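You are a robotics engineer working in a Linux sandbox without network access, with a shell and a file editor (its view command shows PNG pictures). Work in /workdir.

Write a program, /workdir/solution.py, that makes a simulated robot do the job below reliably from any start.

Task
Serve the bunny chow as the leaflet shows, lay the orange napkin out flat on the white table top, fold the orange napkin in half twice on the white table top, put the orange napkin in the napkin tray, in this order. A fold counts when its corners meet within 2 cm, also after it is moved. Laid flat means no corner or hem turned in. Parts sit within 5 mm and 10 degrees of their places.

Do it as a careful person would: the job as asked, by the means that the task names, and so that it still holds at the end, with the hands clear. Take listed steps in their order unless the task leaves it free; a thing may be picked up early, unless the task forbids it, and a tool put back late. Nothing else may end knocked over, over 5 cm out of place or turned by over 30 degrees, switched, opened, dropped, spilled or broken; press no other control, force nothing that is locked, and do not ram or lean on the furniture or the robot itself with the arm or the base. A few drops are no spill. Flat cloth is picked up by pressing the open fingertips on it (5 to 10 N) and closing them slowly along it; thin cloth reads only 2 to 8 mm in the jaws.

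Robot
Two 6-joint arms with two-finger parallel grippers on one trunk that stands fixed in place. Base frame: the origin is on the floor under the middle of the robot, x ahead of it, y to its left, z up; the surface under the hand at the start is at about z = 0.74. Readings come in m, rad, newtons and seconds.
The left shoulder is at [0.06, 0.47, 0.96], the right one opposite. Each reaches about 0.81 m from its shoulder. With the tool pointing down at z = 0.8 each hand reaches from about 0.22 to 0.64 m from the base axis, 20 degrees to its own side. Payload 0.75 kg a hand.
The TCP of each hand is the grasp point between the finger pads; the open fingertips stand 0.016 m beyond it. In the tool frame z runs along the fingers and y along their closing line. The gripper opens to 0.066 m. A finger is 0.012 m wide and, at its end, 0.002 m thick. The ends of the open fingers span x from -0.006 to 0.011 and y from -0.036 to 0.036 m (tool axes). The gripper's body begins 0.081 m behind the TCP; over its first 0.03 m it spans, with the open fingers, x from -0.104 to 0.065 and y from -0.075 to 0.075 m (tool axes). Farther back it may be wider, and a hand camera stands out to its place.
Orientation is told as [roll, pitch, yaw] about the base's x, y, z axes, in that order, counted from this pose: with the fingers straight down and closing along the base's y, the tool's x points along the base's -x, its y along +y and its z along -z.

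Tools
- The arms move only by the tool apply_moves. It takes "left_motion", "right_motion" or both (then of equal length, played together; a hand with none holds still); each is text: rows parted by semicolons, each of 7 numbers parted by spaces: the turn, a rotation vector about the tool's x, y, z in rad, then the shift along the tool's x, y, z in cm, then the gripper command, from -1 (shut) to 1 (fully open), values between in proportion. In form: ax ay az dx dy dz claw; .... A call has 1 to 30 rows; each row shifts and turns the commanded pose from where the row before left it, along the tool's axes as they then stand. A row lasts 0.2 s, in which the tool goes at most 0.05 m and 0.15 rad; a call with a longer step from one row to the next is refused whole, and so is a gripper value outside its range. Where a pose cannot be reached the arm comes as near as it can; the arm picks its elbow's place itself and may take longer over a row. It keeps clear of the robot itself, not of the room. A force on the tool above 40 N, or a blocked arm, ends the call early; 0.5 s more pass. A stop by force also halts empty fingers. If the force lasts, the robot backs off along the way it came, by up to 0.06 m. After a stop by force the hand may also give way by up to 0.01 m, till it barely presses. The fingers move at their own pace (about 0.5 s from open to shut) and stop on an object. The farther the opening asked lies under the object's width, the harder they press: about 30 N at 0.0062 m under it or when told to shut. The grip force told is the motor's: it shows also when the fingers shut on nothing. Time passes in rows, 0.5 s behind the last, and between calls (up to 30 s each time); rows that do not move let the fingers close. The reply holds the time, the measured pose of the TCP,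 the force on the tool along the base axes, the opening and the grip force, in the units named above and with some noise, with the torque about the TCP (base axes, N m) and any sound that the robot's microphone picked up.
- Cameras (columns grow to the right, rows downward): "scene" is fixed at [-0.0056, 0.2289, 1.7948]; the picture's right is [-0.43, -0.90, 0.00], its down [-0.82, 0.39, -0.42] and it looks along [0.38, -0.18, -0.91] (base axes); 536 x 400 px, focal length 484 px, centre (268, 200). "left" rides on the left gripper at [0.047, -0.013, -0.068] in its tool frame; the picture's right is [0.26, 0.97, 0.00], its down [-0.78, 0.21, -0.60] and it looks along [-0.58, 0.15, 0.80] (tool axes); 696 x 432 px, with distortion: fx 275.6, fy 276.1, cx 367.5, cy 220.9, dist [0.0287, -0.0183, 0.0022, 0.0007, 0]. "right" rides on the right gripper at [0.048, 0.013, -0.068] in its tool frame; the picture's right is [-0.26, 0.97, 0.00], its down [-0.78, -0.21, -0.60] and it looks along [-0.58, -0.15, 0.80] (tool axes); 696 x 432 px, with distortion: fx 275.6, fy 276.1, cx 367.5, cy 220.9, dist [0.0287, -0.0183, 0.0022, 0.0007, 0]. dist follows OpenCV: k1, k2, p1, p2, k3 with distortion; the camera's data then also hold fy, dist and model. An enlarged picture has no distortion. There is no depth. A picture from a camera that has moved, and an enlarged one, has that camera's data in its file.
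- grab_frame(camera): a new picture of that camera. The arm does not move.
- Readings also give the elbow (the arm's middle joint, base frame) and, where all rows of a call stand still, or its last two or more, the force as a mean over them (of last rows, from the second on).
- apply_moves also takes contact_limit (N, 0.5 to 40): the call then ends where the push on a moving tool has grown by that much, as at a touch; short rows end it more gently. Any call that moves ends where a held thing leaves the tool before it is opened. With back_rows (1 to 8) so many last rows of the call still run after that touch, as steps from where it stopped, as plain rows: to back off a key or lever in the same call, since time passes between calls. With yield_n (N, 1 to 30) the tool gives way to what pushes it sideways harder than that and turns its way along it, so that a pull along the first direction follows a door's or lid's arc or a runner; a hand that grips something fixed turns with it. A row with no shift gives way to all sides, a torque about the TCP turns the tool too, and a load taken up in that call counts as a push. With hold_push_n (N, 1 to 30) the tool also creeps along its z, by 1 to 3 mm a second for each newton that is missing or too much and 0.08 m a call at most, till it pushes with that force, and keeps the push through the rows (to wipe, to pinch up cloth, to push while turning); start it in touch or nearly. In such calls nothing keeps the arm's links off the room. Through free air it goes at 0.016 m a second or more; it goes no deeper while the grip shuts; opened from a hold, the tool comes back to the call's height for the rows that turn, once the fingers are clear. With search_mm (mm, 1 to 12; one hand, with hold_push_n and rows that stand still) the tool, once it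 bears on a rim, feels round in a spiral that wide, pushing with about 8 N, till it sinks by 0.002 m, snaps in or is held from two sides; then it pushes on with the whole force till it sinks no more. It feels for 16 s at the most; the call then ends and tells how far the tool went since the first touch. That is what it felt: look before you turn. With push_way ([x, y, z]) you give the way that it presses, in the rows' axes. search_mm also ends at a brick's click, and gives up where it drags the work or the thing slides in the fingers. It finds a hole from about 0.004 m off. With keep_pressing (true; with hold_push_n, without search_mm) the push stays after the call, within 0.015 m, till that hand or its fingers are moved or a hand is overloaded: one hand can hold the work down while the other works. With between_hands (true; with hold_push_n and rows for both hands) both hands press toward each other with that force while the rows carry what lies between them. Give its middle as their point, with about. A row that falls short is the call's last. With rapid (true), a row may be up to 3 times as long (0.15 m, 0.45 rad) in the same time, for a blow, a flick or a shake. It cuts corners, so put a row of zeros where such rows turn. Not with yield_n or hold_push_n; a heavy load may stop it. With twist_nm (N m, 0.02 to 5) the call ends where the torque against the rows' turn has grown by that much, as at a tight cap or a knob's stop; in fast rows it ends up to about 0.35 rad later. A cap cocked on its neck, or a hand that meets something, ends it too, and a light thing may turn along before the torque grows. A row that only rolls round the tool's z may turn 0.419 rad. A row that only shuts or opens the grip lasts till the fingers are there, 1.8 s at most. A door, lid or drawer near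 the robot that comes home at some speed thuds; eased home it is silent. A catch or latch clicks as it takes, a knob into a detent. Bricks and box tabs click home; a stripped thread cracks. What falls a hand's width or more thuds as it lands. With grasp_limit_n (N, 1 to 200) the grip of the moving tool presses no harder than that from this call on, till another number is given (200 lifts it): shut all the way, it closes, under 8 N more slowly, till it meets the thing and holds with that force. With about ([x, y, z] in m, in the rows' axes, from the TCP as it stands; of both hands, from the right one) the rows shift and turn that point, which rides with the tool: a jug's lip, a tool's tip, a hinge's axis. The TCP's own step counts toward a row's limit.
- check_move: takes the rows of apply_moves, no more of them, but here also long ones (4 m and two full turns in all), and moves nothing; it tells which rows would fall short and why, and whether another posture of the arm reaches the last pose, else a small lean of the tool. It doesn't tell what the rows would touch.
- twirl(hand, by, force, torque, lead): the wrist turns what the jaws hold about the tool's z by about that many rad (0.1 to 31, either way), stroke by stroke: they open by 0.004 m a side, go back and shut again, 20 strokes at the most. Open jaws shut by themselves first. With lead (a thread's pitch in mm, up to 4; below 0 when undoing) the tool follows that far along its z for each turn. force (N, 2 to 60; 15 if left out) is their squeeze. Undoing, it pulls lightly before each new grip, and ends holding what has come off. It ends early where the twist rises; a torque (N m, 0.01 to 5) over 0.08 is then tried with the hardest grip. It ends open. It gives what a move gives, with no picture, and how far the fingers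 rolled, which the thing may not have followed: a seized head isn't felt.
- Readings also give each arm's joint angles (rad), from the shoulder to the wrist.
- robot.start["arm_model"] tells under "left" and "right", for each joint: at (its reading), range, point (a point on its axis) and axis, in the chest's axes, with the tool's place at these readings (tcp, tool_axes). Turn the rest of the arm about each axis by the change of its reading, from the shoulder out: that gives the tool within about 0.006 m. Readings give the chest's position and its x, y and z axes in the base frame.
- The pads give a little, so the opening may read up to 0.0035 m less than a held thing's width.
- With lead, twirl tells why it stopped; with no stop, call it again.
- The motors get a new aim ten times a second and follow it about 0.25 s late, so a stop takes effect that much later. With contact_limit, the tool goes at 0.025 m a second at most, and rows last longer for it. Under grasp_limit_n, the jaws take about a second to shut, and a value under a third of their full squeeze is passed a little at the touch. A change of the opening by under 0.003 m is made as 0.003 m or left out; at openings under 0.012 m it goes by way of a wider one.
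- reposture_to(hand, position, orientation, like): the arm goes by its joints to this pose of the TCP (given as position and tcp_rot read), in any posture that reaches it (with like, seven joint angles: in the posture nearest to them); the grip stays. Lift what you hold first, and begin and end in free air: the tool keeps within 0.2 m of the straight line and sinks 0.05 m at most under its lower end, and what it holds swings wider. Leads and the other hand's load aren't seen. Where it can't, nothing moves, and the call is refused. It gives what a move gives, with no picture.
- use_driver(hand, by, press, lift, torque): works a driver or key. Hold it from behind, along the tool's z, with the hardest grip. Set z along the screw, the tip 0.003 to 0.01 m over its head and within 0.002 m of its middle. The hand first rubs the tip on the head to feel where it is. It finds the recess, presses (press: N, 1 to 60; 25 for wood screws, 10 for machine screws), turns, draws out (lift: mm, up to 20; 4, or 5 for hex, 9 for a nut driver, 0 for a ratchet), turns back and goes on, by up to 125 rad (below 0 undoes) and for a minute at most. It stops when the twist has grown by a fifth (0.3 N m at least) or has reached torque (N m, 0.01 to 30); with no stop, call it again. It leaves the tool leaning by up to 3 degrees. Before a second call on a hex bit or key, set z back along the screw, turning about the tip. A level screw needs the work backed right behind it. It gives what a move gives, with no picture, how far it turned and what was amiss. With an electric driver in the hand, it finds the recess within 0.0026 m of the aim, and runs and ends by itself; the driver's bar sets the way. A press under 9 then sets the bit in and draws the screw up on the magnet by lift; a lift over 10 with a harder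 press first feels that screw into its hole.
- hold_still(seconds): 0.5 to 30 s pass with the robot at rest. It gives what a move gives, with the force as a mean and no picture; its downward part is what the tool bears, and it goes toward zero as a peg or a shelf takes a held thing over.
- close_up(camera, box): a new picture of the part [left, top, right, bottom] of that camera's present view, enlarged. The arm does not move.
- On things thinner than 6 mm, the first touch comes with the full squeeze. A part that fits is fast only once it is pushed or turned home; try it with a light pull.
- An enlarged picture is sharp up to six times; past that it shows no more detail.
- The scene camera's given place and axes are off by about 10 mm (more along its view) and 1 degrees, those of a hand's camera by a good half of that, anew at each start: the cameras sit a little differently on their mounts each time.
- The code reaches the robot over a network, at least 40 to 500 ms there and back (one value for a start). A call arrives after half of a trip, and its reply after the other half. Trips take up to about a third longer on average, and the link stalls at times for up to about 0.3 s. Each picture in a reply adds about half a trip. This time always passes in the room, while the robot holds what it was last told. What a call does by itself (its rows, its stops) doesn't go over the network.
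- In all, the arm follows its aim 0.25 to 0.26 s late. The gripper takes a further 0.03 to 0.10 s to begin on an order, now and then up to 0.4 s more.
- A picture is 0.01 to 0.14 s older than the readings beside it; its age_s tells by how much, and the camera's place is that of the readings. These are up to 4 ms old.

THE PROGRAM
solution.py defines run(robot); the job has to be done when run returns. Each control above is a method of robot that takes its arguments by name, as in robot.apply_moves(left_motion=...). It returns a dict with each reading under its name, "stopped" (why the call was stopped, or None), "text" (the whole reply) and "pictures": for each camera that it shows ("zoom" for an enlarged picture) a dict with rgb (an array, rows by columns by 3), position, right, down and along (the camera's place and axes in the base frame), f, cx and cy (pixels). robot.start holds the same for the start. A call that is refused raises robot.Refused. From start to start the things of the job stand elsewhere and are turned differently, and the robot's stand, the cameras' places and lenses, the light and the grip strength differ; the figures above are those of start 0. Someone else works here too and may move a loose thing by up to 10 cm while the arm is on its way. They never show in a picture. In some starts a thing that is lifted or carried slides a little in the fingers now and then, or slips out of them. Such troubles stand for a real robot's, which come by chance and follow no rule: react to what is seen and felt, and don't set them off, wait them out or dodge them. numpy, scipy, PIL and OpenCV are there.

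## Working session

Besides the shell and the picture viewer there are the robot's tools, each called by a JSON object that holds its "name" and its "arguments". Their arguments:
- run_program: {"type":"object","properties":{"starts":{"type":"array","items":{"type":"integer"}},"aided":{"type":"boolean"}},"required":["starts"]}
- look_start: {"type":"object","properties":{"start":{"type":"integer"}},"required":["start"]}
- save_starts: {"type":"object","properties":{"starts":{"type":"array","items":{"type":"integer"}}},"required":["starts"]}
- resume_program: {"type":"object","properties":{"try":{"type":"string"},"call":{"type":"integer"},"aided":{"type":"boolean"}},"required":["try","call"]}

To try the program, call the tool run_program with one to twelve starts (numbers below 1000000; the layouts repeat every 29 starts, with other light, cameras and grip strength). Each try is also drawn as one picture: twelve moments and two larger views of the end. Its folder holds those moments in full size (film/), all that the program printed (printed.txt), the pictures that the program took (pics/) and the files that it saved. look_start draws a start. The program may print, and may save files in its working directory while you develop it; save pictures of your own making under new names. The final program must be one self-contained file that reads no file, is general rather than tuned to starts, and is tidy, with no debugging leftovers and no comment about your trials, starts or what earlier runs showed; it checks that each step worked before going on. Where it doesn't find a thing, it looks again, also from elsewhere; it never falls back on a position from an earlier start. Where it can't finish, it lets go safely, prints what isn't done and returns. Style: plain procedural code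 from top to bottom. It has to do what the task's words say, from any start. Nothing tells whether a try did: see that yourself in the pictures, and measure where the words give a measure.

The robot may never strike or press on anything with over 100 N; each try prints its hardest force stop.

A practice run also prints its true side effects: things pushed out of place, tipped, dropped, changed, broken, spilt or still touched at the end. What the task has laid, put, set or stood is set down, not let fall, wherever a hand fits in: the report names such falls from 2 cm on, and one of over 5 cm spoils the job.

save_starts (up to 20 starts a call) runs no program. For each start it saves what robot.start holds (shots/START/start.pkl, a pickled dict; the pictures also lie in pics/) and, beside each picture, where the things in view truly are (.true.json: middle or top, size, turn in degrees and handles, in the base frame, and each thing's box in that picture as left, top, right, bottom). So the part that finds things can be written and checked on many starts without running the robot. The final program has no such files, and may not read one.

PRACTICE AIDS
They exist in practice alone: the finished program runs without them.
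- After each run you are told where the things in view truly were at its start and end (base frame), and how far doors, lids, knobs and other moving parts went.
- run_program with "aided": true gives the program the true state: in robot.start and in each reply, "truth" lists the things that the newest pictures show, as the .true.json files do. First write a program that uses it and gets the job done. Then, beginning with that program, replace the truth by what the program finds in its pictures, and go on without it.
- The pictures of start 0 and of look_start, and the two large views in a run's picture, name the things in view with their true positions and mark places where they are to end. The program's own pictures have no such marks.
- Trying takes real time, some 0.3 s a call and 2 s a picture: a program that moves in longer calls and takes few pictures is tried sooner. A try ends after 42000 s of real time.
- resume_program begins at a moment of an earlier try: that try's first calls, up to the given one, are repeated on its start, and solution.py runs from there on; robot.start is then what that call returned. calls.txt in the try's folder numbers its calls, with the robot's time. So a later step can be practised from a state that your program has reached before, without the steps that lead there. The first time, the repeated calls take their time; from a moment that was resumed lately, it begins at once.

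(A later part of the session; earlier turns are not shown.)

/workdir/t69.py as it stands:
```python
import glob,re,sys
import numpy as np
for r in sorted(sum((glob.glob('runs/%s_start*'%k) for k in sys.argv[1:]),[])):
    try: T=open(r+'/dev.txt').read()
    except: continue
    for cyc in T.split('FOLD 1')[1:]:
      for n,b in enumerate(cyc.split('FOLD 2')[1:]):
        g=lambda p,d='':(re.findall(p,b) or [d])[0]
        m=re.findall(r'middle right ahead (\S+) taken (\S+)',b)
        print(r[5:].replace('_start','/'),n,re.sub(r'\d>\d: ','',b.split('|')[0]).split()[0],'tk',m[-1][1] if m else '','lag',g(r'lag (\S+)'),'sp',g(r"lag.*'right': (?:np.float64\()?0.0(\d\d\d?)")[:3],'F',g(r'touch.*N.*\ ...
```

View /workdir/v/a.png

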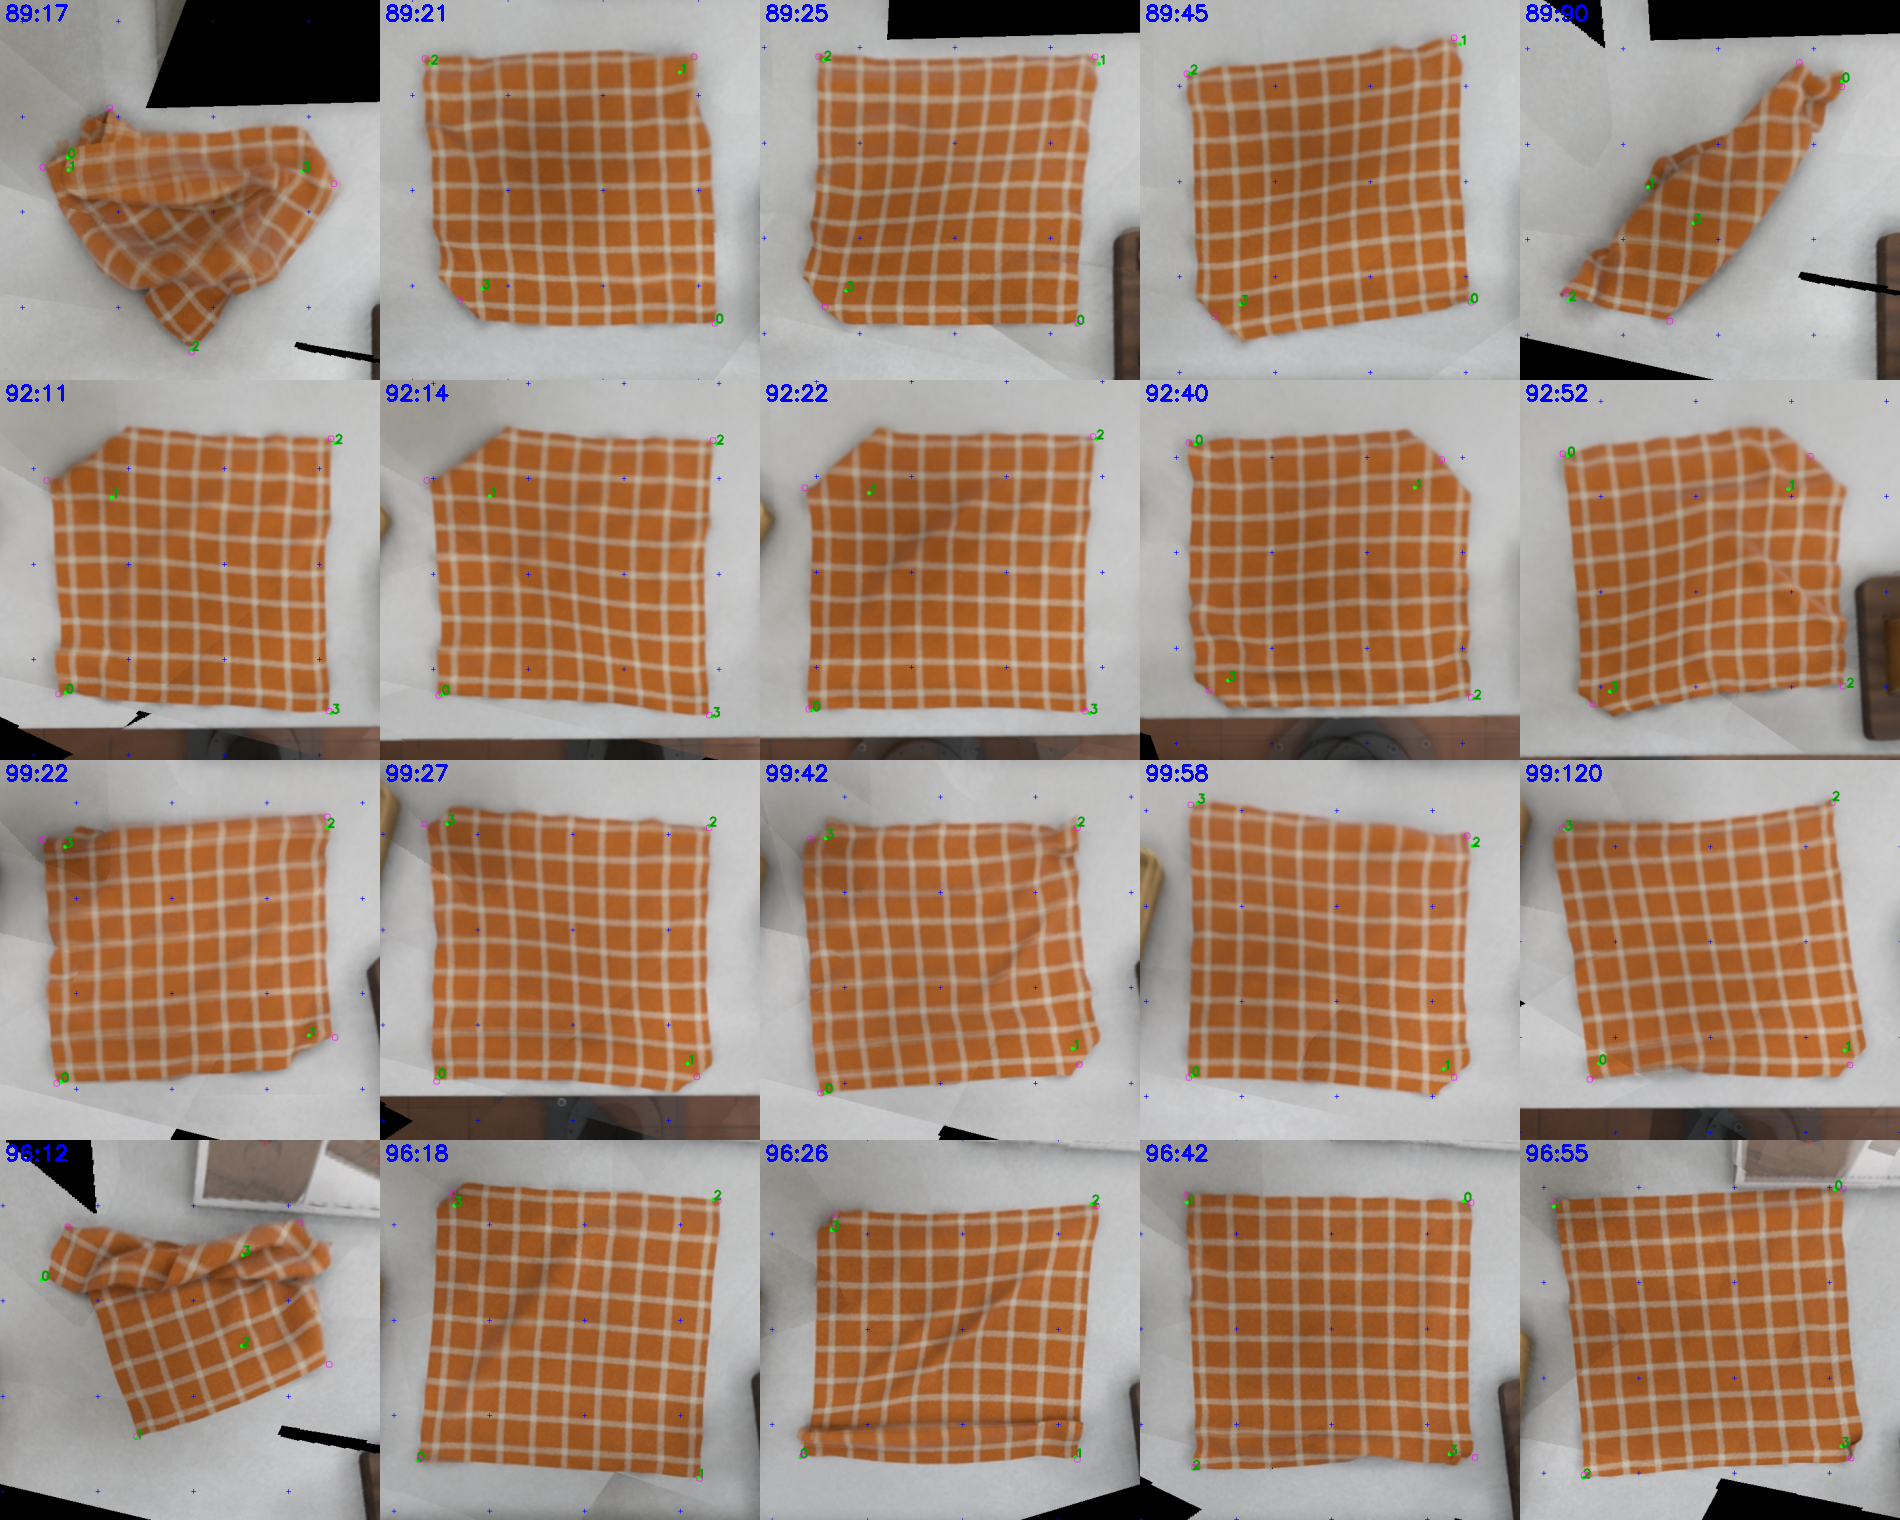

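```bash
cd /workdir && grep -E "^   (hang|low|off).* max" runs/1[3-9]*_start*/dev.txt | grep -vE " 1>2:" | cut -c6-140 | sed 's/dev.txt//' | tail -50; cat src/p4*.py | sed -n '60,126p'
```

```text
178_start66/:   hang 0>1: -13,4,-14 3>1: -19,6,-10 2>1: -19,7,-6 | z 28 top 164 max 22
178_start66/:   low [3, 6] [0.0039, 0.0028] 0>1: -40,3,-2 3>1: -38,3,-1 2>1: -39,1,-2 | z 10 top 17 max 40
178_start66/:   off 0>1: -40,4,-2 3>1: -39,4,-1 2>1: -40,1,-2 | z 9 top 18 max 40
190_start115/:   hang 0>1: 2,-6,-5 3>1: -21,-12,8 2>1: -31,13,19 | z 23 top 170 max 45
190_start115/:   low [10, 12] [0.0027, 0.0031] 0>1: -16,-6,-7 3>1: -3,-19,11 2>1: 2,9,16 | z 8 top 25 max 33
190_start115/:   hang 0>1: -1,-1,-6 3>1: -18,-10,9 2>1: -29,14,19 | z 23 top 170 max 40
190_start115/:   low [9, 12] [0.0027, 0.0031] 0>1: -9,-3,-1 3>1: 3,-16,15 2>1: 11,9,20 | z 3 top 26 max 32
190_start115/:   off 0>1: -9,-3,-1 3>1: 3,-17,15 2>1: 10,7,22 | z 3 top 25 max 32
190_start115/:   hang 0>1: -2,9,1 3>1: -15,0,15 2>1: 7,-11,24 | z 2 top 58 max 32
190_start115/:   low [23] [0.0015] 0>1: -3,5,0 3>1: -17,-7,15 2>1: 6,-11,20 | z 9 top 29 max 27
190_start115/:   off 0>1: -3,5,0 3>1: -17,-7,15 2>1: 6,-12,18 | z 9 top 27 max 27
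190_start91/:   hang 0>1: -17,13,-20 3>1: -34,16,-20 2>1: -41,19,-18 | z 42 top 168 max 49
190_start91/:   low [8, 11] [0.0026, 0.0036] 0>1: -22,12,1 3>1: -26,17,6 2>1: -25,14,15 | z 0 top 20 max 33
190_start91/:   hang 0>1: -16,14,-16 3>1: -32,16,-17 2>1: -39,18,-15 | z 37 top 167 max 46
190_start91/:   low [8, 11] [0.0026, 0.0036] 0>1: -21,12,1 3>1: -25,15,6 2>1: -26,12,15 | z 0 top 21 max 32
190_start91/:   off 0>1: -20,12,1 3>1: -21,16,7 2>1: -18,16,16 | z 0 top 16 max 29
190_start91/:   hang 1>0: -14,-6,-4 2>0: -24,3,-5 3>0: -38,0,3 | z 25 top 168 max 38
190_start91/:   low [11, 11] [0.0042, 0.0031] 1>0: -9,-7,0 2>0: -15,-1,9 3>0: -14,-3,10 | z 1 top 22 max 18
190_start91/:   hang 1>0: -10,-5,-2 2>0: -20,3,-3 3>0: -35,-2,4 | z 22 top 167 max 35
190_start91/:   low [12, 11] [0.0042, 0.0031] 1>0: -6,-6,0 2>0: -13,-1,10 3>0: -11,-4,10 | z 1 top 22 max 17
190_start91/:   off 1>0: -5,-5,0 2>0: -11,0,10 3>0: -9,-2,11 | z 1 top 16 max 15
190_start91/:   hang 1>0: -6,2,0 2>0: -4,8,11 3>0: -4,5,11 | z 1 top 56 max 14
190_start91/:   low [26] [0.0026] 1>0: -4,-2,1 2>0: 0,1,11 3>0: -2,-1,12 | z 6 top 33 max 12
190_start91/:   off 1>0: -4,-3,1 2>0: -1,0,11 3>0: -2,-2,12 | z 6 top 24 max 12
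190_start96/:   hang 3>0: 6,-66,-19 2>0: 12,-49,-34 1>0: -18,-18,-12 | z 35 top 169 max 69
190_start96/:   low [12, 11] [0.0042, 0.0099] 3>0: -22,-85,-4 2>0: -51,-60,-5 1>0: -29,-27,0 | z 6 top 25 max 88
190_start96/:   hang 3>0: 13,-70,-11 2>0: 5,-48,-32 1>0: -16,-16,-12 | z 33 top 167 max 72
190_start96/:   low [12, 11] [0.0042, 0.0099] 3>0: -25,-83,-1 2>0: -50,-60,4 1>0: -26,-26,0 | z 6 top 26 max 87
190_start96/:   off 3>0: -25,-82,0 2>0: -50,-59,5 1>0: -21,-24,1 | z 5 top 26 max 86
190_start96/:   hang 3>0: 7,-71,-12 2>0: -10,-56,-29 1>0: -29,-23,-12 | z 38 top 169 max 72
190_start96/:   low [9, 12] [0.0024, 0.0019] 3>0: -19,-80,5 2>0: -37,-46,0 1>0: -30,-29,14 | z 1 top 31 max 82
190_start96/:   hang 3>0: 17,-63,-10 2>0: 2,-45,-25 1>0: -7,-18,-11 | z 37 top 169 max 66
190_start96/:   low [9, 11] [0.0024, 0.0019] 3>0: -19,-81,9 2>0: -40,-57,8 1>0: -32,-30,11 | z 1 top 32 max 83
190_start96/:   off 3>0: -20,-80,10 2>0: -40,-57,8 1>0: -31,-31,10 | z 1 top 30 max 83
190_start96/:   hang 3>0: -74,25,5 2>0: -45,37,0 1>0: -26,22,10 | z 1 top 59 max 78
190_start96/:   low [21] [0.0019] 3>0: -71,9,5 2>0: -43,24,2 1>0: -25,9,13 | z 6 top 34 max 72
190_start96/:   off 3>0: -70,10,5 2>0: -43,25,1 1>0: -25,10,13 | z 6 top 34 max 71
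    start = ARM[hand]["goal"]
    points = np.vstack([hand_points(OPENING if load is None else gap(hand)), [[0, 0, 0]] if load is None else load])
    best = (-1.0, None)
    for height, pull in combinations(max(start[2], goal[2]) + np.arange(0, 0.15, 0.015), [0.0, 0.1]):
        first, last = np.r_[start[:2], height, start[3:]], np.r_[goal[:2], height, goal[3:]]
        middle = (first + last) / 2
        middle[0] = max(middle[0] - pull, min(middle[0], 0.32))
        room = clearance(np.vstack([np.linspace(first, middle, 12)[1:], np.linspace(middle, last, 12)[:-1]]), points, skip).min()
        if room > best[0] + 0.003:
            best = (room, [first, middle, last, goal] if pull else [first, last, goal])
        if room > 0.028:
            break
    return glide({hand: best[1]}, pace, opening)


def park(hand):
    if length(ARM[hand]["goal"] - rest_pose(hand)) > 0.01:
        travel(hand, rest_pose(hand))


def view_pose(hand, target, distance, slant=0.0):
    """A clear pose from which the hand's camera looks down on this point: as steeply as it can, or with this slant from its own side."""
    target = at_height(target, TABLE)
    yaw = 0.0 if slant else bearing(hand, target) / 2
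    angles = combinations(np.array([-0.3, 0.0, 0.3]) - SIDE[hand] * slant, np.arange(-0.7, 0.55, 0.1), yaw + np.arange(-1.2, 1.3, 0.3))
    poses = unwound(hand, aim_camera(hand, target, distance, angles))
    eyes, _ = camera_at(hand, poses[:, :3], attitude(poses), ARM[hand]["fault"])
    cost = (length(unit(eyes - target)[:, :2] - [0.0, SIDE[hand] * slant]) * 3 + np.abs(angles[:, 0] + SIDE[hand] * slant)
            + np.abs(angles[:, 2] - yaw) * 0.4 + strain(hand, poses)
            + 50 * (clearance(poses, hand_points(OPENING)) < 0.035) + 50 * (poses[:, 2] < TABLE + 0.09))
    return poses[cost.argmin()]


def nearer_hand(point):
    return "left" if point[1] > 0.05 else "right"


def look_at(hand, target, distance, slant=0.0, **carrying):
    park(other(hand))
    travel(hand, view_pose(hand, target, distance, slant), **(carrying or {"opening": OPENING}))
    return look(hand)


# ---------------------------------------------------------------- touching down

def push_felt(hand):
    return JOB["reply"][hand + "_wrist_force"][2] - ARM[hand]["idle"]


def lower(poses, heights):
    """Come down to these poses through these heights, noting at the first what force is felt in free air."""
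    for step, height in enumerate(heights):
        creep({hand: raised(pose, height) for hand, pose in poses.items()}, pace=0.012)
        if not step:
            for hand in poses:
                ARM[hand]["idle"] = JOB["reply"][hand + "_wrist_force"][2]


def press(hands, force, deepest=0.004):
    """Lean the shoulders on until the hands push down with this force, or have sunk that far below their goals."""
    for _ in range(8):
        weak = [hand for hand in hands if push_felt(hand) < force - 1 and where(hand)[2] > ARM[hand]["goal"][2] - deepest]
        if not weak:
            return
        for hand in weak:
            ARM[hand]["lead"][1] += np.clip((force - push_felt(hand)) / 700, 0.002, 0.012)
        play({hand: [np.r_[ARM[hand]["goal"], ARM[hand]["opening"]]] * 2 for hand in weak})
```

```bash
cd /workdir && for f in runs/1{78,79,82,90}_start*/dev.txt; do echo $(echo $f | cut -c6-17) $(awk '/^F2/{f=$3} /^BESIDE/{b=$3} /astride/{p=1;s=" F2 " f " beside " b} p&&/astride|gripped|hang|low|off/{s=s " " $1 " " $NF} /^TRAY/{s=s " tray " $3} END{print s}' $f); done | grep F2; grep -h -E "^(RE|F2)" runs/14[2-5]*/dev.txt runs/14[2-5]*/printed.txt 2>/dev/null | cut -c1-80;  for s in 89 90 92 93 95 96 110 99; do echo == $s; grep -E "nudge |TRUE spoon|GONE|LANDED|NOT SEEN" runs/190_start$s/dev.txt | cut -c1-110; done; grep -c -E "GONE|LANDED|NOT SEEN" runs/190_start*/dev.txt | tr '\n' ' '
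```

```text
178_start54/ F2 14 beside 13 astride 13 gripped 13 hang 13 low 11 off 11 tray 11
178_start55/ F2 7 beside 7 astride 7 gripped 7 hang 7 low 6 off 6 tray 6
178_start56/ F2 15 beside 16 astride 16 gripped 15 hang 15 low 13 off 13 tray 13
178_start61/ F2 13 beside 12 astride 12 gripped 12 hang 13 low 10 off 10 tray 10
178_start64/ F2 28 beside 28 astride 28 gripped 22 hang 22 low 21 off 21 tray 21
178_start67/ F2 21 beside 20 astride 20 gripped 18 hang 19 low 15 off 16 tray 16
178_start68/ F2 20 beside 19 astride 19 gripped 18 hang 19 low 15 off 15 tray 15
178_start70/ F2 26 beside 25 astride 25 gripped 24 hang 22 low 17 off 16 tray 16
179_start59/ F2 10 beside 10 astride 10 gripped 10 hang 10 low 7 off 8 tray 8
179_start64/ F2 23 beside 23 astride 23 gripped 21 hang 21 low 17 off 17 tray 17
179_start69/ F2 8 beside 9 astride 9 gripped 8 hang 8 low 6 off 6 tray 6
179_start71/ F2 33 beside 32 astride 32 gripped 34 hang 34 low 36 off 36 tray 36 tray 38
179_start72/ F2 17 beside 18 astride 18 gripped 17 hang 17 low 14 off 14 tray 14
179_start73/ F2 17 beside 15 astride 15 gripped 15 hang 15 low 11 off 11 tray 11
179_start75/ F2 10 beside 10 astride 10 gripped 10 hang 9 low 6 off 6 tray 6
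179_start76/ F2 15 beside 12 astride 12 gripped 12 hang 12 low 9 off 9 tray 9
182_start77/ F2 15 beside 16 astride 16 gripped 17 hang 17 low 13 off 12 tray 12
182_start78/ F2 34 beside 33 astride 33 gripped 32 hang 29 low 27 off 27 tray 27
182_start79/ F2 23 beside 21 astride 21 gripped 22 hang 22 low 21 off 21 tray 21
182_start80/ F2 12 beside 13 astride 13 gripped 12 hang 11 low 8 off 8 tray 8
182_start81/ F2 27 beside 26 astride 26 gripped 25 hang 26 low 16 off 16 tray 16
182_start82/ F2 23 beside 24 astride 24 gripped 19 hang 19 low 15 off 15 tray 15
182_start83/ F2 22 beside 21 astride 21 gripped 20 hang 19 low 14 off 14 tray 14
182_start84/ F2 50 beside 49 astride 49 gripped 49 hang 49 low 50 off 50 tray 50 tray 49
182_start85/ F2 23 beside 22 astride 22 gripped 24 hang 23 low 21 off 21 tray 21
182_start87/ F2 16 beside 16 astride 16 gripped 13 hang 14 low 10 off 10 tray 10
182_start88/ F2 53 beside 51 astride 51 gripped 52 hang 52 low 51 off 51 tray 51 tray 49
190_start100 F2 17 beside 18 astride 18 gripped 18 hang 18 low 14 off 14 tray 14
190_start110 F2 17 beside 15 astride 15 gripped 15 hang 14 low 9 off 9 tray 9
190_start115 F2 32 beside 34 astride 34 gripped 34 hang 32 low 27 off 27 tray 27 tray 29
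190_start90/ F2 9 beside 7 astride 7 gripped 8 hang 7 low 6 off 6 tray 6
190_start91/ F2 15 beside 15 astride 15 gripped 16 hang 14 low 12 off 12 tray 12
190_start93/ F2 13 beside 12 astride 12 gripped 11 hang 11 low 7 off 7 tray 7
190_start94/ F2 19 beside 17 astride 17 gripped 15 hang 16 low 9 off 9 tray 9
190_start95/ F2 13 beside 12 astride 12 gripped 10 hang 10 low 7 off 7 tray 7
190_start96/ F2 83 beside 82 astride 82 gripped 80 hang 78 low 72 off 71 tray 71 tray 71
F2 max 86 rel 29,16,-1 -7,-11,6 -45,-28,3 c3 [478. -68.   2.] open 0.31 top 27
RE max 30 rel 1,27,-3 3,11,0 -21,21,-3 c3 [478. -33.   4.] open 0.22 top 38
F2 max 49 rel 11,9,0 -18,-14,4 -28,-20,6 c3 [483. -56.   1.] open 0.28 top 20
RE max 61 rel -12,23,-7 -43,-5,-7 -57,22,-7 c3 [472. -22.   8.] open 0.23 top 27
F2 max 230 rel 50,-42,-1 -159,54,-1 -24,-34,2 c3 [485.   3.   2.] open 0.28 top 
F2 max 249 rel 102,22,-1 -119,134,-1 -74,45,-1 c3 [475. -24.   2.] open 0.27 top
== 89
   TRUE spoon [5.3 2. ] yaw 1 tilt 4 [0.748, 0.765]
   nudge right 0.0 [ 0.37 -0.15  0.76  0.    0.    0.  ] 0.77
   TRUE spoon [-0.7  2. ] yaw 1 tilt 0 [0.749, 0.761]
   TRUE spoon [-0.7  1. ] yaw 0 tilt 0 [0.749, 0.761]
== 90
   TRUE spoon [-1.6  0.6] yaw 1 tilt 0 [0.749, 0.761]
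   TRUE spoon [-2.7  0. ] yaw 1 tilt 0 [0.749, 0.761]
== 92
   NOT SEEN CLOSE plug
   GONE plug
   TRUE spoon [-8.5  1.3] yaw 0 tilt 4 [0.748, 0.768]
   nudge right 0.0 [ 0.28 -0.34  0.76  0.    0.    0.52] 1.15
   TRUE spoon [-7.5  1.2] yaw 0 tilt 4 [0.748, 0.769]
   nudge right 0.0 [ 0.28 -0.34  0.76  0.    0.    0.52] 1.09
   TRUE spoon [-6.5  1.2] yaw 0 tilt 4 [0.748, 0.768]
   nudge right 0.0 [ 0.28 -0.34  0.76  0.    0.    0.52] 0.99
   TRUE spoon [-5.5  1.1] yaw 0 tilt 4 [0.748, 0.768]
   TRUE spoon [-6.6  0.2] yaw 0 tilt 4 [0.748, 0.768]
== 93
   TRUE spoon [ 3.3 -1.5] yaw -2 tilt 0 [0.749, 0.761]
   TRUE spoon [ 2.3 -1.7] yaw -2 tilt 0 [0.749, 0.761]
== 95
   TRUE spoon [-0.6 -1.1] yaw -2 tilt 0 [0.749, 0.761]
   TRUE spoon [-0.7 -1.7] yaw -2 tilt 0 [0.749, 0.761]
== 96
   TRUE spoon [-6.5 -2.2] yaw 0 tilt 4 [0.748, 0.768]
   nudge right 0.3 [ 0.23 -0.38  0.76  0.    0.    0.  ] 1.01
   TRUE spoon [-5.2 -0.3] yaw -1 tilt 4 [0.748, 0.768]
   nudge right 0.3 [ 0.23 -0.38  0.76  0.    0.   -0.  ] 0.83
   TRUE spoon [-1.1  0.1] yaw -1 tilt 0 [0.749, 0.761]
   TRUE spoon [-1.1  0.1] yaw -1 tilt 0 [0.749, 0.761]
== 110
   NOT SEEN CLOSE carrot
   GONE carrot
   TRUE spoon [0.4 1.3] yaw 0 tilt 0 [0.749, 0.761]
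   TRUE spoon [0.3 0.3] yaw 0 tilt 0 [0.749, 0.761]
== 99
   TRUE spoon [ 2.  -1.1] yaw 0 tilt 0 [0.749, 0.761]
   TRUE spoon [ 2.2 -0.1] yaw 1 tilt 0 [0.749, 0.761]
runs/190_start100/dev.txt:0 runs/190_start110/dev.txt:2 runs/190_start115/dev.txt:0 runs/190_start89/dev.txt:0 runs/190_start90/dev.txt:0 runs/190_start91/dev.txt:0 runs/190_start92/dev.txt:2 runs/190_start93/dev.txt:0 runs/190_start94/dev.txt:0 runs/190_start95/dev.txt:0 runs/190_start96/dev.txt:0 runs/190_start99/dev.txt:0 
```

```bash
cd /workdir && grep -A4 "nudge right" runs/190_start92/dev.txt | cut -c1-150; grep -A4 "nudge right" runs/190_start96/dev.txt | cut -c1-150; grep -n "BOWL_MIDDLE =" -B3 -A3 src/*.py; grep -n '"spoon"' src/p2*.py; sed -n 1,60p src/p4*.py
```

```text
   nudge right 0.0 [ 0.28 -0.34  0.76  0.    0.    0.52] 1.15
   nudged t 351.8 r [ 0.2765 -0.3312  0.7595  0.0027  0.0113  0.5268] F[1.6, 1.3, 6.3] gap 0.0000 g0
   nudged t 353.3 r [ 0.2764 -0.3379  0.7588  0.0027  0.0068  0.5316] F[5.3, 6.5, 5.1] gap 0.0000 g1
   seen [-7.7  0.8] yaw 0.5 high 3.8 tilt 4.0 share 0.99 0.0
   TRUE spoon [-7.5  1.2] yaw 0 tilt 4 [0.748, 0.769]
--
   nudge right 0.0 [ 0.28 -0.34  0.76  0.    0.    0.52] 1.09
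   nudged t 368.8 r [ 0.278  -0.3332  0.7591 -0.0025  0.0078  0.5218] F[0.6, -0.2, 10.3] gap 0.0000 g5
   nudged t 370.3 r [ 0.2776 -0.3387  0.7587 -0.0032  0.0054  0.5266] F[5.8, 6.4, 4.0] gap 0.0000 g6
   seen [-6.8  0.2] yaw 0.8 high 4.5 tilt 5.3 share 1.00 0.0
   TRUE spoon [-6.5  1.2] yaw 0 tilt 4 [0.748, 0.768]
--
   nudge right 0.0 [ 0.28 -0.34  0.76  0.    0.    0.52] 0.99
   nudged t 386.6 r [ 0.2777 -0.332   0.7593 -0.0013  0.0005  0.5296] F[-2.9, -1.5, 9.8] gap 0.0000 g2
   nudged t 388.1 r [ 0.2777 -0.3358  0.7588 -0.0019 -0.0018  0.5385] F[5.8, 7.0, 7.4] gap 0.0000 g2
   seen [-5.7  0.8] yaw -0.3 high 2.8 tilt 2.7 share 0.99 0.0
   TRUE spoon [-5.5  1.1] yaw 0 tilt 4 [0.748, 0.768]
   nudge right 0.3 [ 0.23 -0.38  0.76  0.    0.    0.  ] 1.01
   nudged t 343.0 r [ 0.2262 -0.372   0.7588 -0.0075  0.0123 -0.001 ] F[-1.7, -0.8, 7.8] gap 0.0000 g15
   nudged t 344.4 r [ 0.2302 -0.3809  0.7582 -0.0099  0.0162 -0.003 ] F[-2.1, -0.2, 5.8] gap 0.0000 g15
   seen [-5.2 -0.9] yaw -1.0 high 4.0 tilt 3.5 share 0.92 0.0
   TRUE spoon [-5.2 -0.3] yaw -1 tilt 4 [0.748, 0.768]
--
   nudge right 0.3 [ 0.23 -0.38  0.76  0.    0.   -0.  ] 0.83
   nudged t 360.7 r [ 0.2254 -0.3734  0.7589 -0.0135  0.0152 -0.002 ] F[-1.7, -0.6, 6.6] gap 0.0000 g15
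   nudged t 362.1 r [ 0.2287 -0.3804  0.7585 -0.0139  0.018  -0.001 ] F[-1.7, 0.1, 5.1] gap 0.0000 g15
   seen [-1.2 -0. ] yaw -0.9 high 0.8 tilt 1.2 share 0.98 0.0
   TRUE spoon [-1.1  0.1] yaw -1 tilt 0 [0.749, 0.761]
src/p2_sight.py-202-PERIOD = {"board": np.pi, "tray": np.pi / 2, "loaf": np.pi, "plug": np.pi, "spoon": 2 * np.pi}
src/p2_sight.py-203-CAVITY = rounded(0.022, 0.03, 0.0001)
src/p2_sight.py-204-HANDLE = np.array([(-0.0555, -1.0), (-0.02, -1.0), (0.018, -0.8), (0.018, 0.8), (-0.02, 1.0), (-0.0555, 1.0)])
src/p2_sight.py:205:BOWL, BOWL_MIDDLE = circle(1.0) * [0.0205, 0.015], np.array([0.035, 0.0])
src/p2_sight.py-206-# Convex bodies, each as (loop, height) rings.
src/p2_sight.py-207-BODIES = {"board": [[(FOOTPRINT["board"], 0.0), (FOOTPRINT["board"], BOARD_TOP)]],
src/p2_sight.py-208-          "tray": [[(FOOTPRINT["tray"] * 0.976, 0.001), (FOOTPRINT["tray"], 0.026)]],
194:         "carrot": (0.012, 0.05, 0.009), "raita": (0.044, -0.004, 0.009), "spoon": (0.0397, -0.056, 0.009)}
199:        "spoon": (0.0555, 0.015, 0.012, 0.012), "heap": (0.07, 0.07, 0.07, 0.06),
202:PERIOD = {"board": np.pi, "tray": np.pi / 2, "loaf": np.pi, "plug": np.pi, "spoon": 2 * np.pi}
212:          "spoon": [[(HANDLE * [1, 0.0058 * np.sin(a)], 0.006 - 0.0058 * np.cos(a)) for a in np.arange(1, 6) * np.pi / 6],
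232:    if name == "spoon":
318:         "spoon": ("pale wood", 0.007, [HANDLE * [1, 0.0055], BOWL + BOWL_MIDDLE], None, 0.01),


# ---------------------------------------------------------------- keeping clear

# The hand's body as boxes of (x from, x to, half y, back from, back to), counted from the fingertips.
HAND_BOXES = ((-0.04, 0.028, 0.078, 0.088, 0.122), (0.028, 0.062, 0.024, 0.085, 0.11),
              (-0.12, -0.04, 0.027, 0.11, 0.155), (-0.043, 0.025, 0.04, 0.13, 0.21))
DECK_FRONT, DECK_TOP = 0.165, 0.89


def hand_points(opening):
    """Points on the hand's surface in the tool's axes, the fingers' ends left out."""
    points = [(x, sign * (opening / 2 + y), -back) for back in (0.008, 0.018, 0.03, 0.045, 0.06, 0.075)
              for x in (-0.005 - 0.4 * back, 0.0, 0.005 + 0.26 * back)
              for y in (0.09 * back, 0.002 + min(0.42 * back, 0.028)) for sign in (-1, 1)]
    for low, high, half, *backs in HAND_BOXES:
        points += [(x, y, -back) for x in np.linspace(low, high, 3) for y in np.linspace(-half, half, 2 + int(half / 0.015))
                   for back in backs]
    return np.array(points)


def clearance(poses, points, skip=()):
    """For each pose, how near these points of the hand come to anything."""
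    points = poses[..., None, :3] + points @ np.swapaxes(attitude(poses), -1, -2)
    gaps = [points[..., 2] - TABLE + 0.012, np.maximum(points[..., 0] - DECK_FRONT + 0.01, points[..., 2] - DECK_TOP)]
    gaps += [np.maximum(*distance_to(name, points)) for name in PLACE if name in SIZE and name not in skip]
    if "leaflet" in PLACE:
        aside = np.abs(own_frame(PLACE["leaflet"], points)[..., 1]) - LEAFLET_HALF
        gaps.append(np.max([0.9 * before_leaflet(points), aside, points[..., 2] - TABLE - LEAFLET_HEIGHT], 0) - 0.004)
    return np.min(gaps, 0).min(-1)


def unwound(hand, poses):
    """These poses, with each yaw on the turn that the wrist can take."""
    poses, outward = np.array(poses, float), bearing(hand, poses)
    poses[..., 5] = outward + wrap(poses[..., 5] - outward)
    return poses


def strain(hand, poses):
    """0 where the arm is at ease, rising to 1 near its limits and to 100 beyond them."""
    q = joints_for(hand, poses)
    room = np.minimum(q - JOINT_LOW, JOINT_HIGH - q).min(-1)
    return np.where(reachable(hand, poses), np.maximum(np.clip(1 - room / 0.2, 0, 1), np.clip(2 - q[..., 2] / 0.4, 0, 1)), 100.0)


def backed(poses, by):
    """These poses, drawn back along the fingers."""
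    poses = np.array(poses, float)
    poses[..., :3] -= by * attitude(poses)[..., 2]
    return poses


def combinations(*choices):
    return np.stack(np.meshgrid(*choices, indexing="ij"), -1).reshape(-1, len(choices))


def travel(hand, goal, opening=None, load=None, skip=(), pace=0.03):
    """Go to a pose over whatever lies between; load holds points of what the hand carries."""
    start = ARM[hand]["goal"]
```

```bash
cd /workdir && python3 t69.py 179 182 190 | cut -c1-210
```

```text
179/59 0 -2,2,0 tk 0 lag -1 sp 479 F 6 ls 16 U 37 L 36 -1/-1 g 43, 25 -> 10
179/64 0 1,0,-1 tk 0 lag -1 sp 48 F 6 ls 16 U 34 L 35 3/3 g 24, 24 -> 23
179/66 0 -1,4,0 tk 2 lag 0 sp 47 F 6 ls 15 U 31 L 31 -0/1 g 25, 17 -> 114
179/69 0 0,3,-1 tk 0 lag -1 sp 479 F 8 ls 15 U 33 L 32 -0/-0 g 43, 3 -> 8
179/70 0 -1,-1,-1 tk 0 lag 1 sp 480 F 8 ls 15 U 36 L 14 3/13 g 22, 17 -> 
179/70 1 -2,2,0 tk 2 lag 4 sp 494 F 7 ls 16 U 34 L 25 5/6 g 22, 22 -> 
179/70 2 -11,7,0 tk 4 lag 1 sp 480 F 6 ls 15 U 50 L 22 11/-3 g 2, 34 -> 50
179/71 0 -1,0,-1 tk 2 lag -2 sp 489 F 7 ls 17 U 59 L 59 -8/-10 g 19, 22 -> 33
179/72 0 -3,-3,0 tk 0 lag -3 sp 494 F 7 ls 17 U 40 L 37 -2/-1 g 42, 98 -> 
179/72 1 -3,1,0 tk 14 lag -4 sp 494 F 7 ls 16 U 26 L 24 -3/-2 g 24, 92 -> 
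179/72 2 -4,3,0 tk 10 lag -3 sp 494 F 6 ls 16 U 37 L 25 -7/-1 g 42, 32 -> 17
179/73 0 -5,1,0 tk 0 lag -1 sp 479 F 7 ls 16 U 35 L 32 2/2 g 17, 26 -> 
179/73 1 -2,4,0 tk 4 lag -2 sp 489 F 6 ls 17 U 32 L 33 1/0 g 24, 26 -> 
179/73 2 -4,5,0 tk 2 lag 0 sp 470 F 7 ls 15 U 34 L 32 -2/-3 g 25, 28 -> 17
179/74 0 3,-1,0 tk 0 lag 3 sp 494 F 6 ls 17 U 52 L 40 8/3 g 34, 36 -> 57
179/75 0 -3,4,0 tk 0 lag -2 sp 489 F 8 ls 17 U 36 L 35 -0/-1 g 22, 26 -> 10
179/76 0 1,2,-1 tk 2 lag 0 sp 470 F 8 ls 14 U 32 L 33 1/0 g 26, 23 -> 15
182/77 0 2,-1,0 tk 2 lag 2 sp 490 F 7 ls 15 U 31 L 32 -5/-5 g 41, 5 -> 15
182/78 0 -10,4,0 tk 2 lag -4 sp 495 F 7 ls 17 U 37 L 36 0/2 g 18, 92 -> 
182/78 1 -19,8,0 tk 6 lag -1 sp 479 F 7 ls 14 U 25 L 19 3/3 g 24, 29 -> 34
182/79 0 2,4,-2 tk 0 lag 1 sp 480 F 6 ls 15 U 32 L 33 3/4 g 26, 35 -> 23
182/80 0 2,3,-1 tk 2 lag 3 sp 495 F 7 ls 17 U 32 L 32 -1/-1 g 39, 55 -> 12
182/81 0 0,3,-1 tk 2 lag 1 sp 48 F 7 ls 16 U 32 L 32 -0/-0 g 43, 26 -> 27
182/82 0 -3,4,0 tk 0 lag 0 sp 470 F 6 ls 15 U 36 L 35 -0/-2 g 38, 25 -> 23
182/83 0 -3,1,0 tk 2 lag 0 sp 47 F 7 ls 15 U 33 L 31 -2/-2 g 23, 23 -> 22
182/84 0 -1,3,0 tk 2 lag -2 sp 489 F 7 ls 16 U 57 L 52 -12/-17 g 17, 26 -> 
182/84 1 2,-4,0 tk 4 lag 4 sp 495 F 7 ls 16 U 37 L 31 5/-2 g 24, 2 -> 
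182/84 2 9,-15,1 tk 2 lag -2 sp 489 F 6 ls 16 U 55 L 37 -1/-10 g 41, 26 -> 50
182/85 0 -1,2,0 tk 0 lag 0 sp 470 F 6 ls 15 U 33 L 32 1/2 g 22, 26 -> 23
182/87 0 -1,4,0 tk 0 lag 0 sp 470 F 8 ls 16 U 37 L 35 0/1 g 35, 19 -> 
182/87 1 -8,7,0 tk 0 lag 1 sp 480 F 7 ls 14 U 19 L 12 1/0 g 26, 51 -> 16
182/88 0 -1,2,0 tk 2 lag -1 sp 479 F 6 ls 16 U 35 L 34 2/3 g 22, 19 -> 
182/88 1 -9,5,0 tk 0 lag 1 sp 480 F 8 ls 17 U 51 L 28 9/0 g 22, 22 -> 53
190/100 0 -5,-1,-1 tk 0 lag -2 sp 489 F 9 ls 15 U 37 L 36 -0/-1 g 33, 24 -> 26
190/100 0 -4,0,-2 tk 0 lag -2 sp 489 F 8 ls 16 U 44 L 40 -3/-1 g 27, 3 -> 17
190/110 0 1,2,-1 tk 0 lag -1 sp 479 F 7 ls 15 U 31 L 4 2/2 g 18, 18 -> 
190/110 1 2,1,-1 tk 6 lag -2 sp 489 F 7 ls 16 U 37 L 36 -6/-5 g 15, 24 -> 
190/110 2 -3,2,0 tk 0 lag -0 sp 47 F 9 ls 15 U 34 L 24 2/6 g 33, 24 -> 17
190/115 0 0,0,-1 tk 2 lag 1 sp 480 F 6 ls 15 U 32 L 33 -0/0 g 25, 22 -> 20
190/115 0 -4,-1,-2 tk 0 lag -2 sp 489 F 6 ls 15 U 37 L 36 4/2 g 24, 24 -> 30
190/115 0 -2,-4,0 tk 0 lag -4 sp 495 F 7 ls 16 U 49 L 37 -7/0 g 27, 31 -> 32
190/89 0 2,-2,-2 tk 4 lag 0 sp 470 F 7 ls 15 U 36 L 38 -1/-2 g 16, 25 -> 
190/89 1 7,-3,-1 tk 4 lag 4 sp 495 F 6 ls 15 U 30 L 24 2/2 g 25, 97 -> 107
190/90 0 0,2,-5 tk 2 lag 2 sp 490 F 7 ls 16 U 31 L 11 3/4 g 39, 2 -> 
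190/90 1 -2,6,-5 tk 2 lag 1 sp 480 F 8 ls 15 U 34 L 32 -1/0 g 55, 31 -> 9
190/91 0 1,2,-6 tk 0 lag -1 sp 479 F 8 ls 16 U 37 L 36 2/2 g 26, 26 -> 25
190/91 0 18,4,-9 tk 0 lag -1 sp 48 F 8 ls 15 U 36 L 35 5/5 g 26, 29 -> 29
190/91 0 0,-3,-2 tk 0 lag -4 sp 495 F 8 ls 16 U 36 L 39 3/2 g 44, 31 -> 15
190/92 0 1,2,-1 tk 0 lag 0 sp 470 F 7 ls 14 U 34 L 33 -1/-1 g 23, 31 -> 24
190/93 0 6,0,-6 tk 0 lag 3 sp 495 F 7 ls 15 U 49 L 37 4/0 g 39, 3 -> 37
190/93 0 1,0,-1 tk 0 lag 0 sp 470 F 6 ls 15 U 37 L 36 -4/-2 g 37, 25 -> 13
190/94 0 6,1,-3 tk 0 lag 4 sp 495 F 8 ls 16 U 44 L 38 7/4 g 44, 32 -> 19
190/95 0 3,-5,0 tk 0 lag 1 sp 480 F 6 ls 15 U 32 L 32 1/1 g 19, 31 -> 
190/95 1 2,-1,0 tk 4 lag 1 sp 48 F 7 ls 15 U 28 L 28 -1/0 g 25, 28 -> 13
190/96 0 3,1,-6 tk 0 lag 1 sp 479 F 8 ls 15 U 33 L 15 -4/-3 g 43, 19 -> 
190/96 1 -1,12,-3 tk 6 lag -3 sp 495 F 8 ls 15 U 34 L 30 -4/-4 g 38, 22 -> 109
190/96 0 -15,-14,-3 tk 0 lag -3 sp 495 F 7 ls 16 U 57 L 35 14/4 g 42, 3 -> 
190/96 1 -1,-32,0 tk 6 lag -4 sp 495 F 8 ls 15 U 52 L 11 17/6 g 42, 22 -> 
190/96 2 9,-55,0 tk 4 lag 0 sp 47 F 8 ls 15 U 27 L 30 8/7 g 42, 99 -> 86
190/96 0 -12,-18,-11 tk 0 lag -4 sp 495 F 6 ls 17 U 39 L 35 4/3 g 18, 42 -> 
190/96 1 -11,-20,-4 tk 0 lag -4 sp 495 F 7 ls 16 U 39 L 34 -2/-1 g 19, 19 -> 
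190/96 2 -12,-39,-1 tk 4 lag -4 sp 495 F 8 ls 16 U 42 L 34 5/4 g 26, 26 -> 
190/96 3 -19,-37,-1 tk 6 lag -3 sp 495 F 7 ls 15 U 54 L 19 16/-0 g 24, 19 -> 83
190/99 0 -3,5,0 tk 0 lag -2 sp 489 F 6 ls 16 U 33 L 32 0/-1 g 24, 22 -> 72
```

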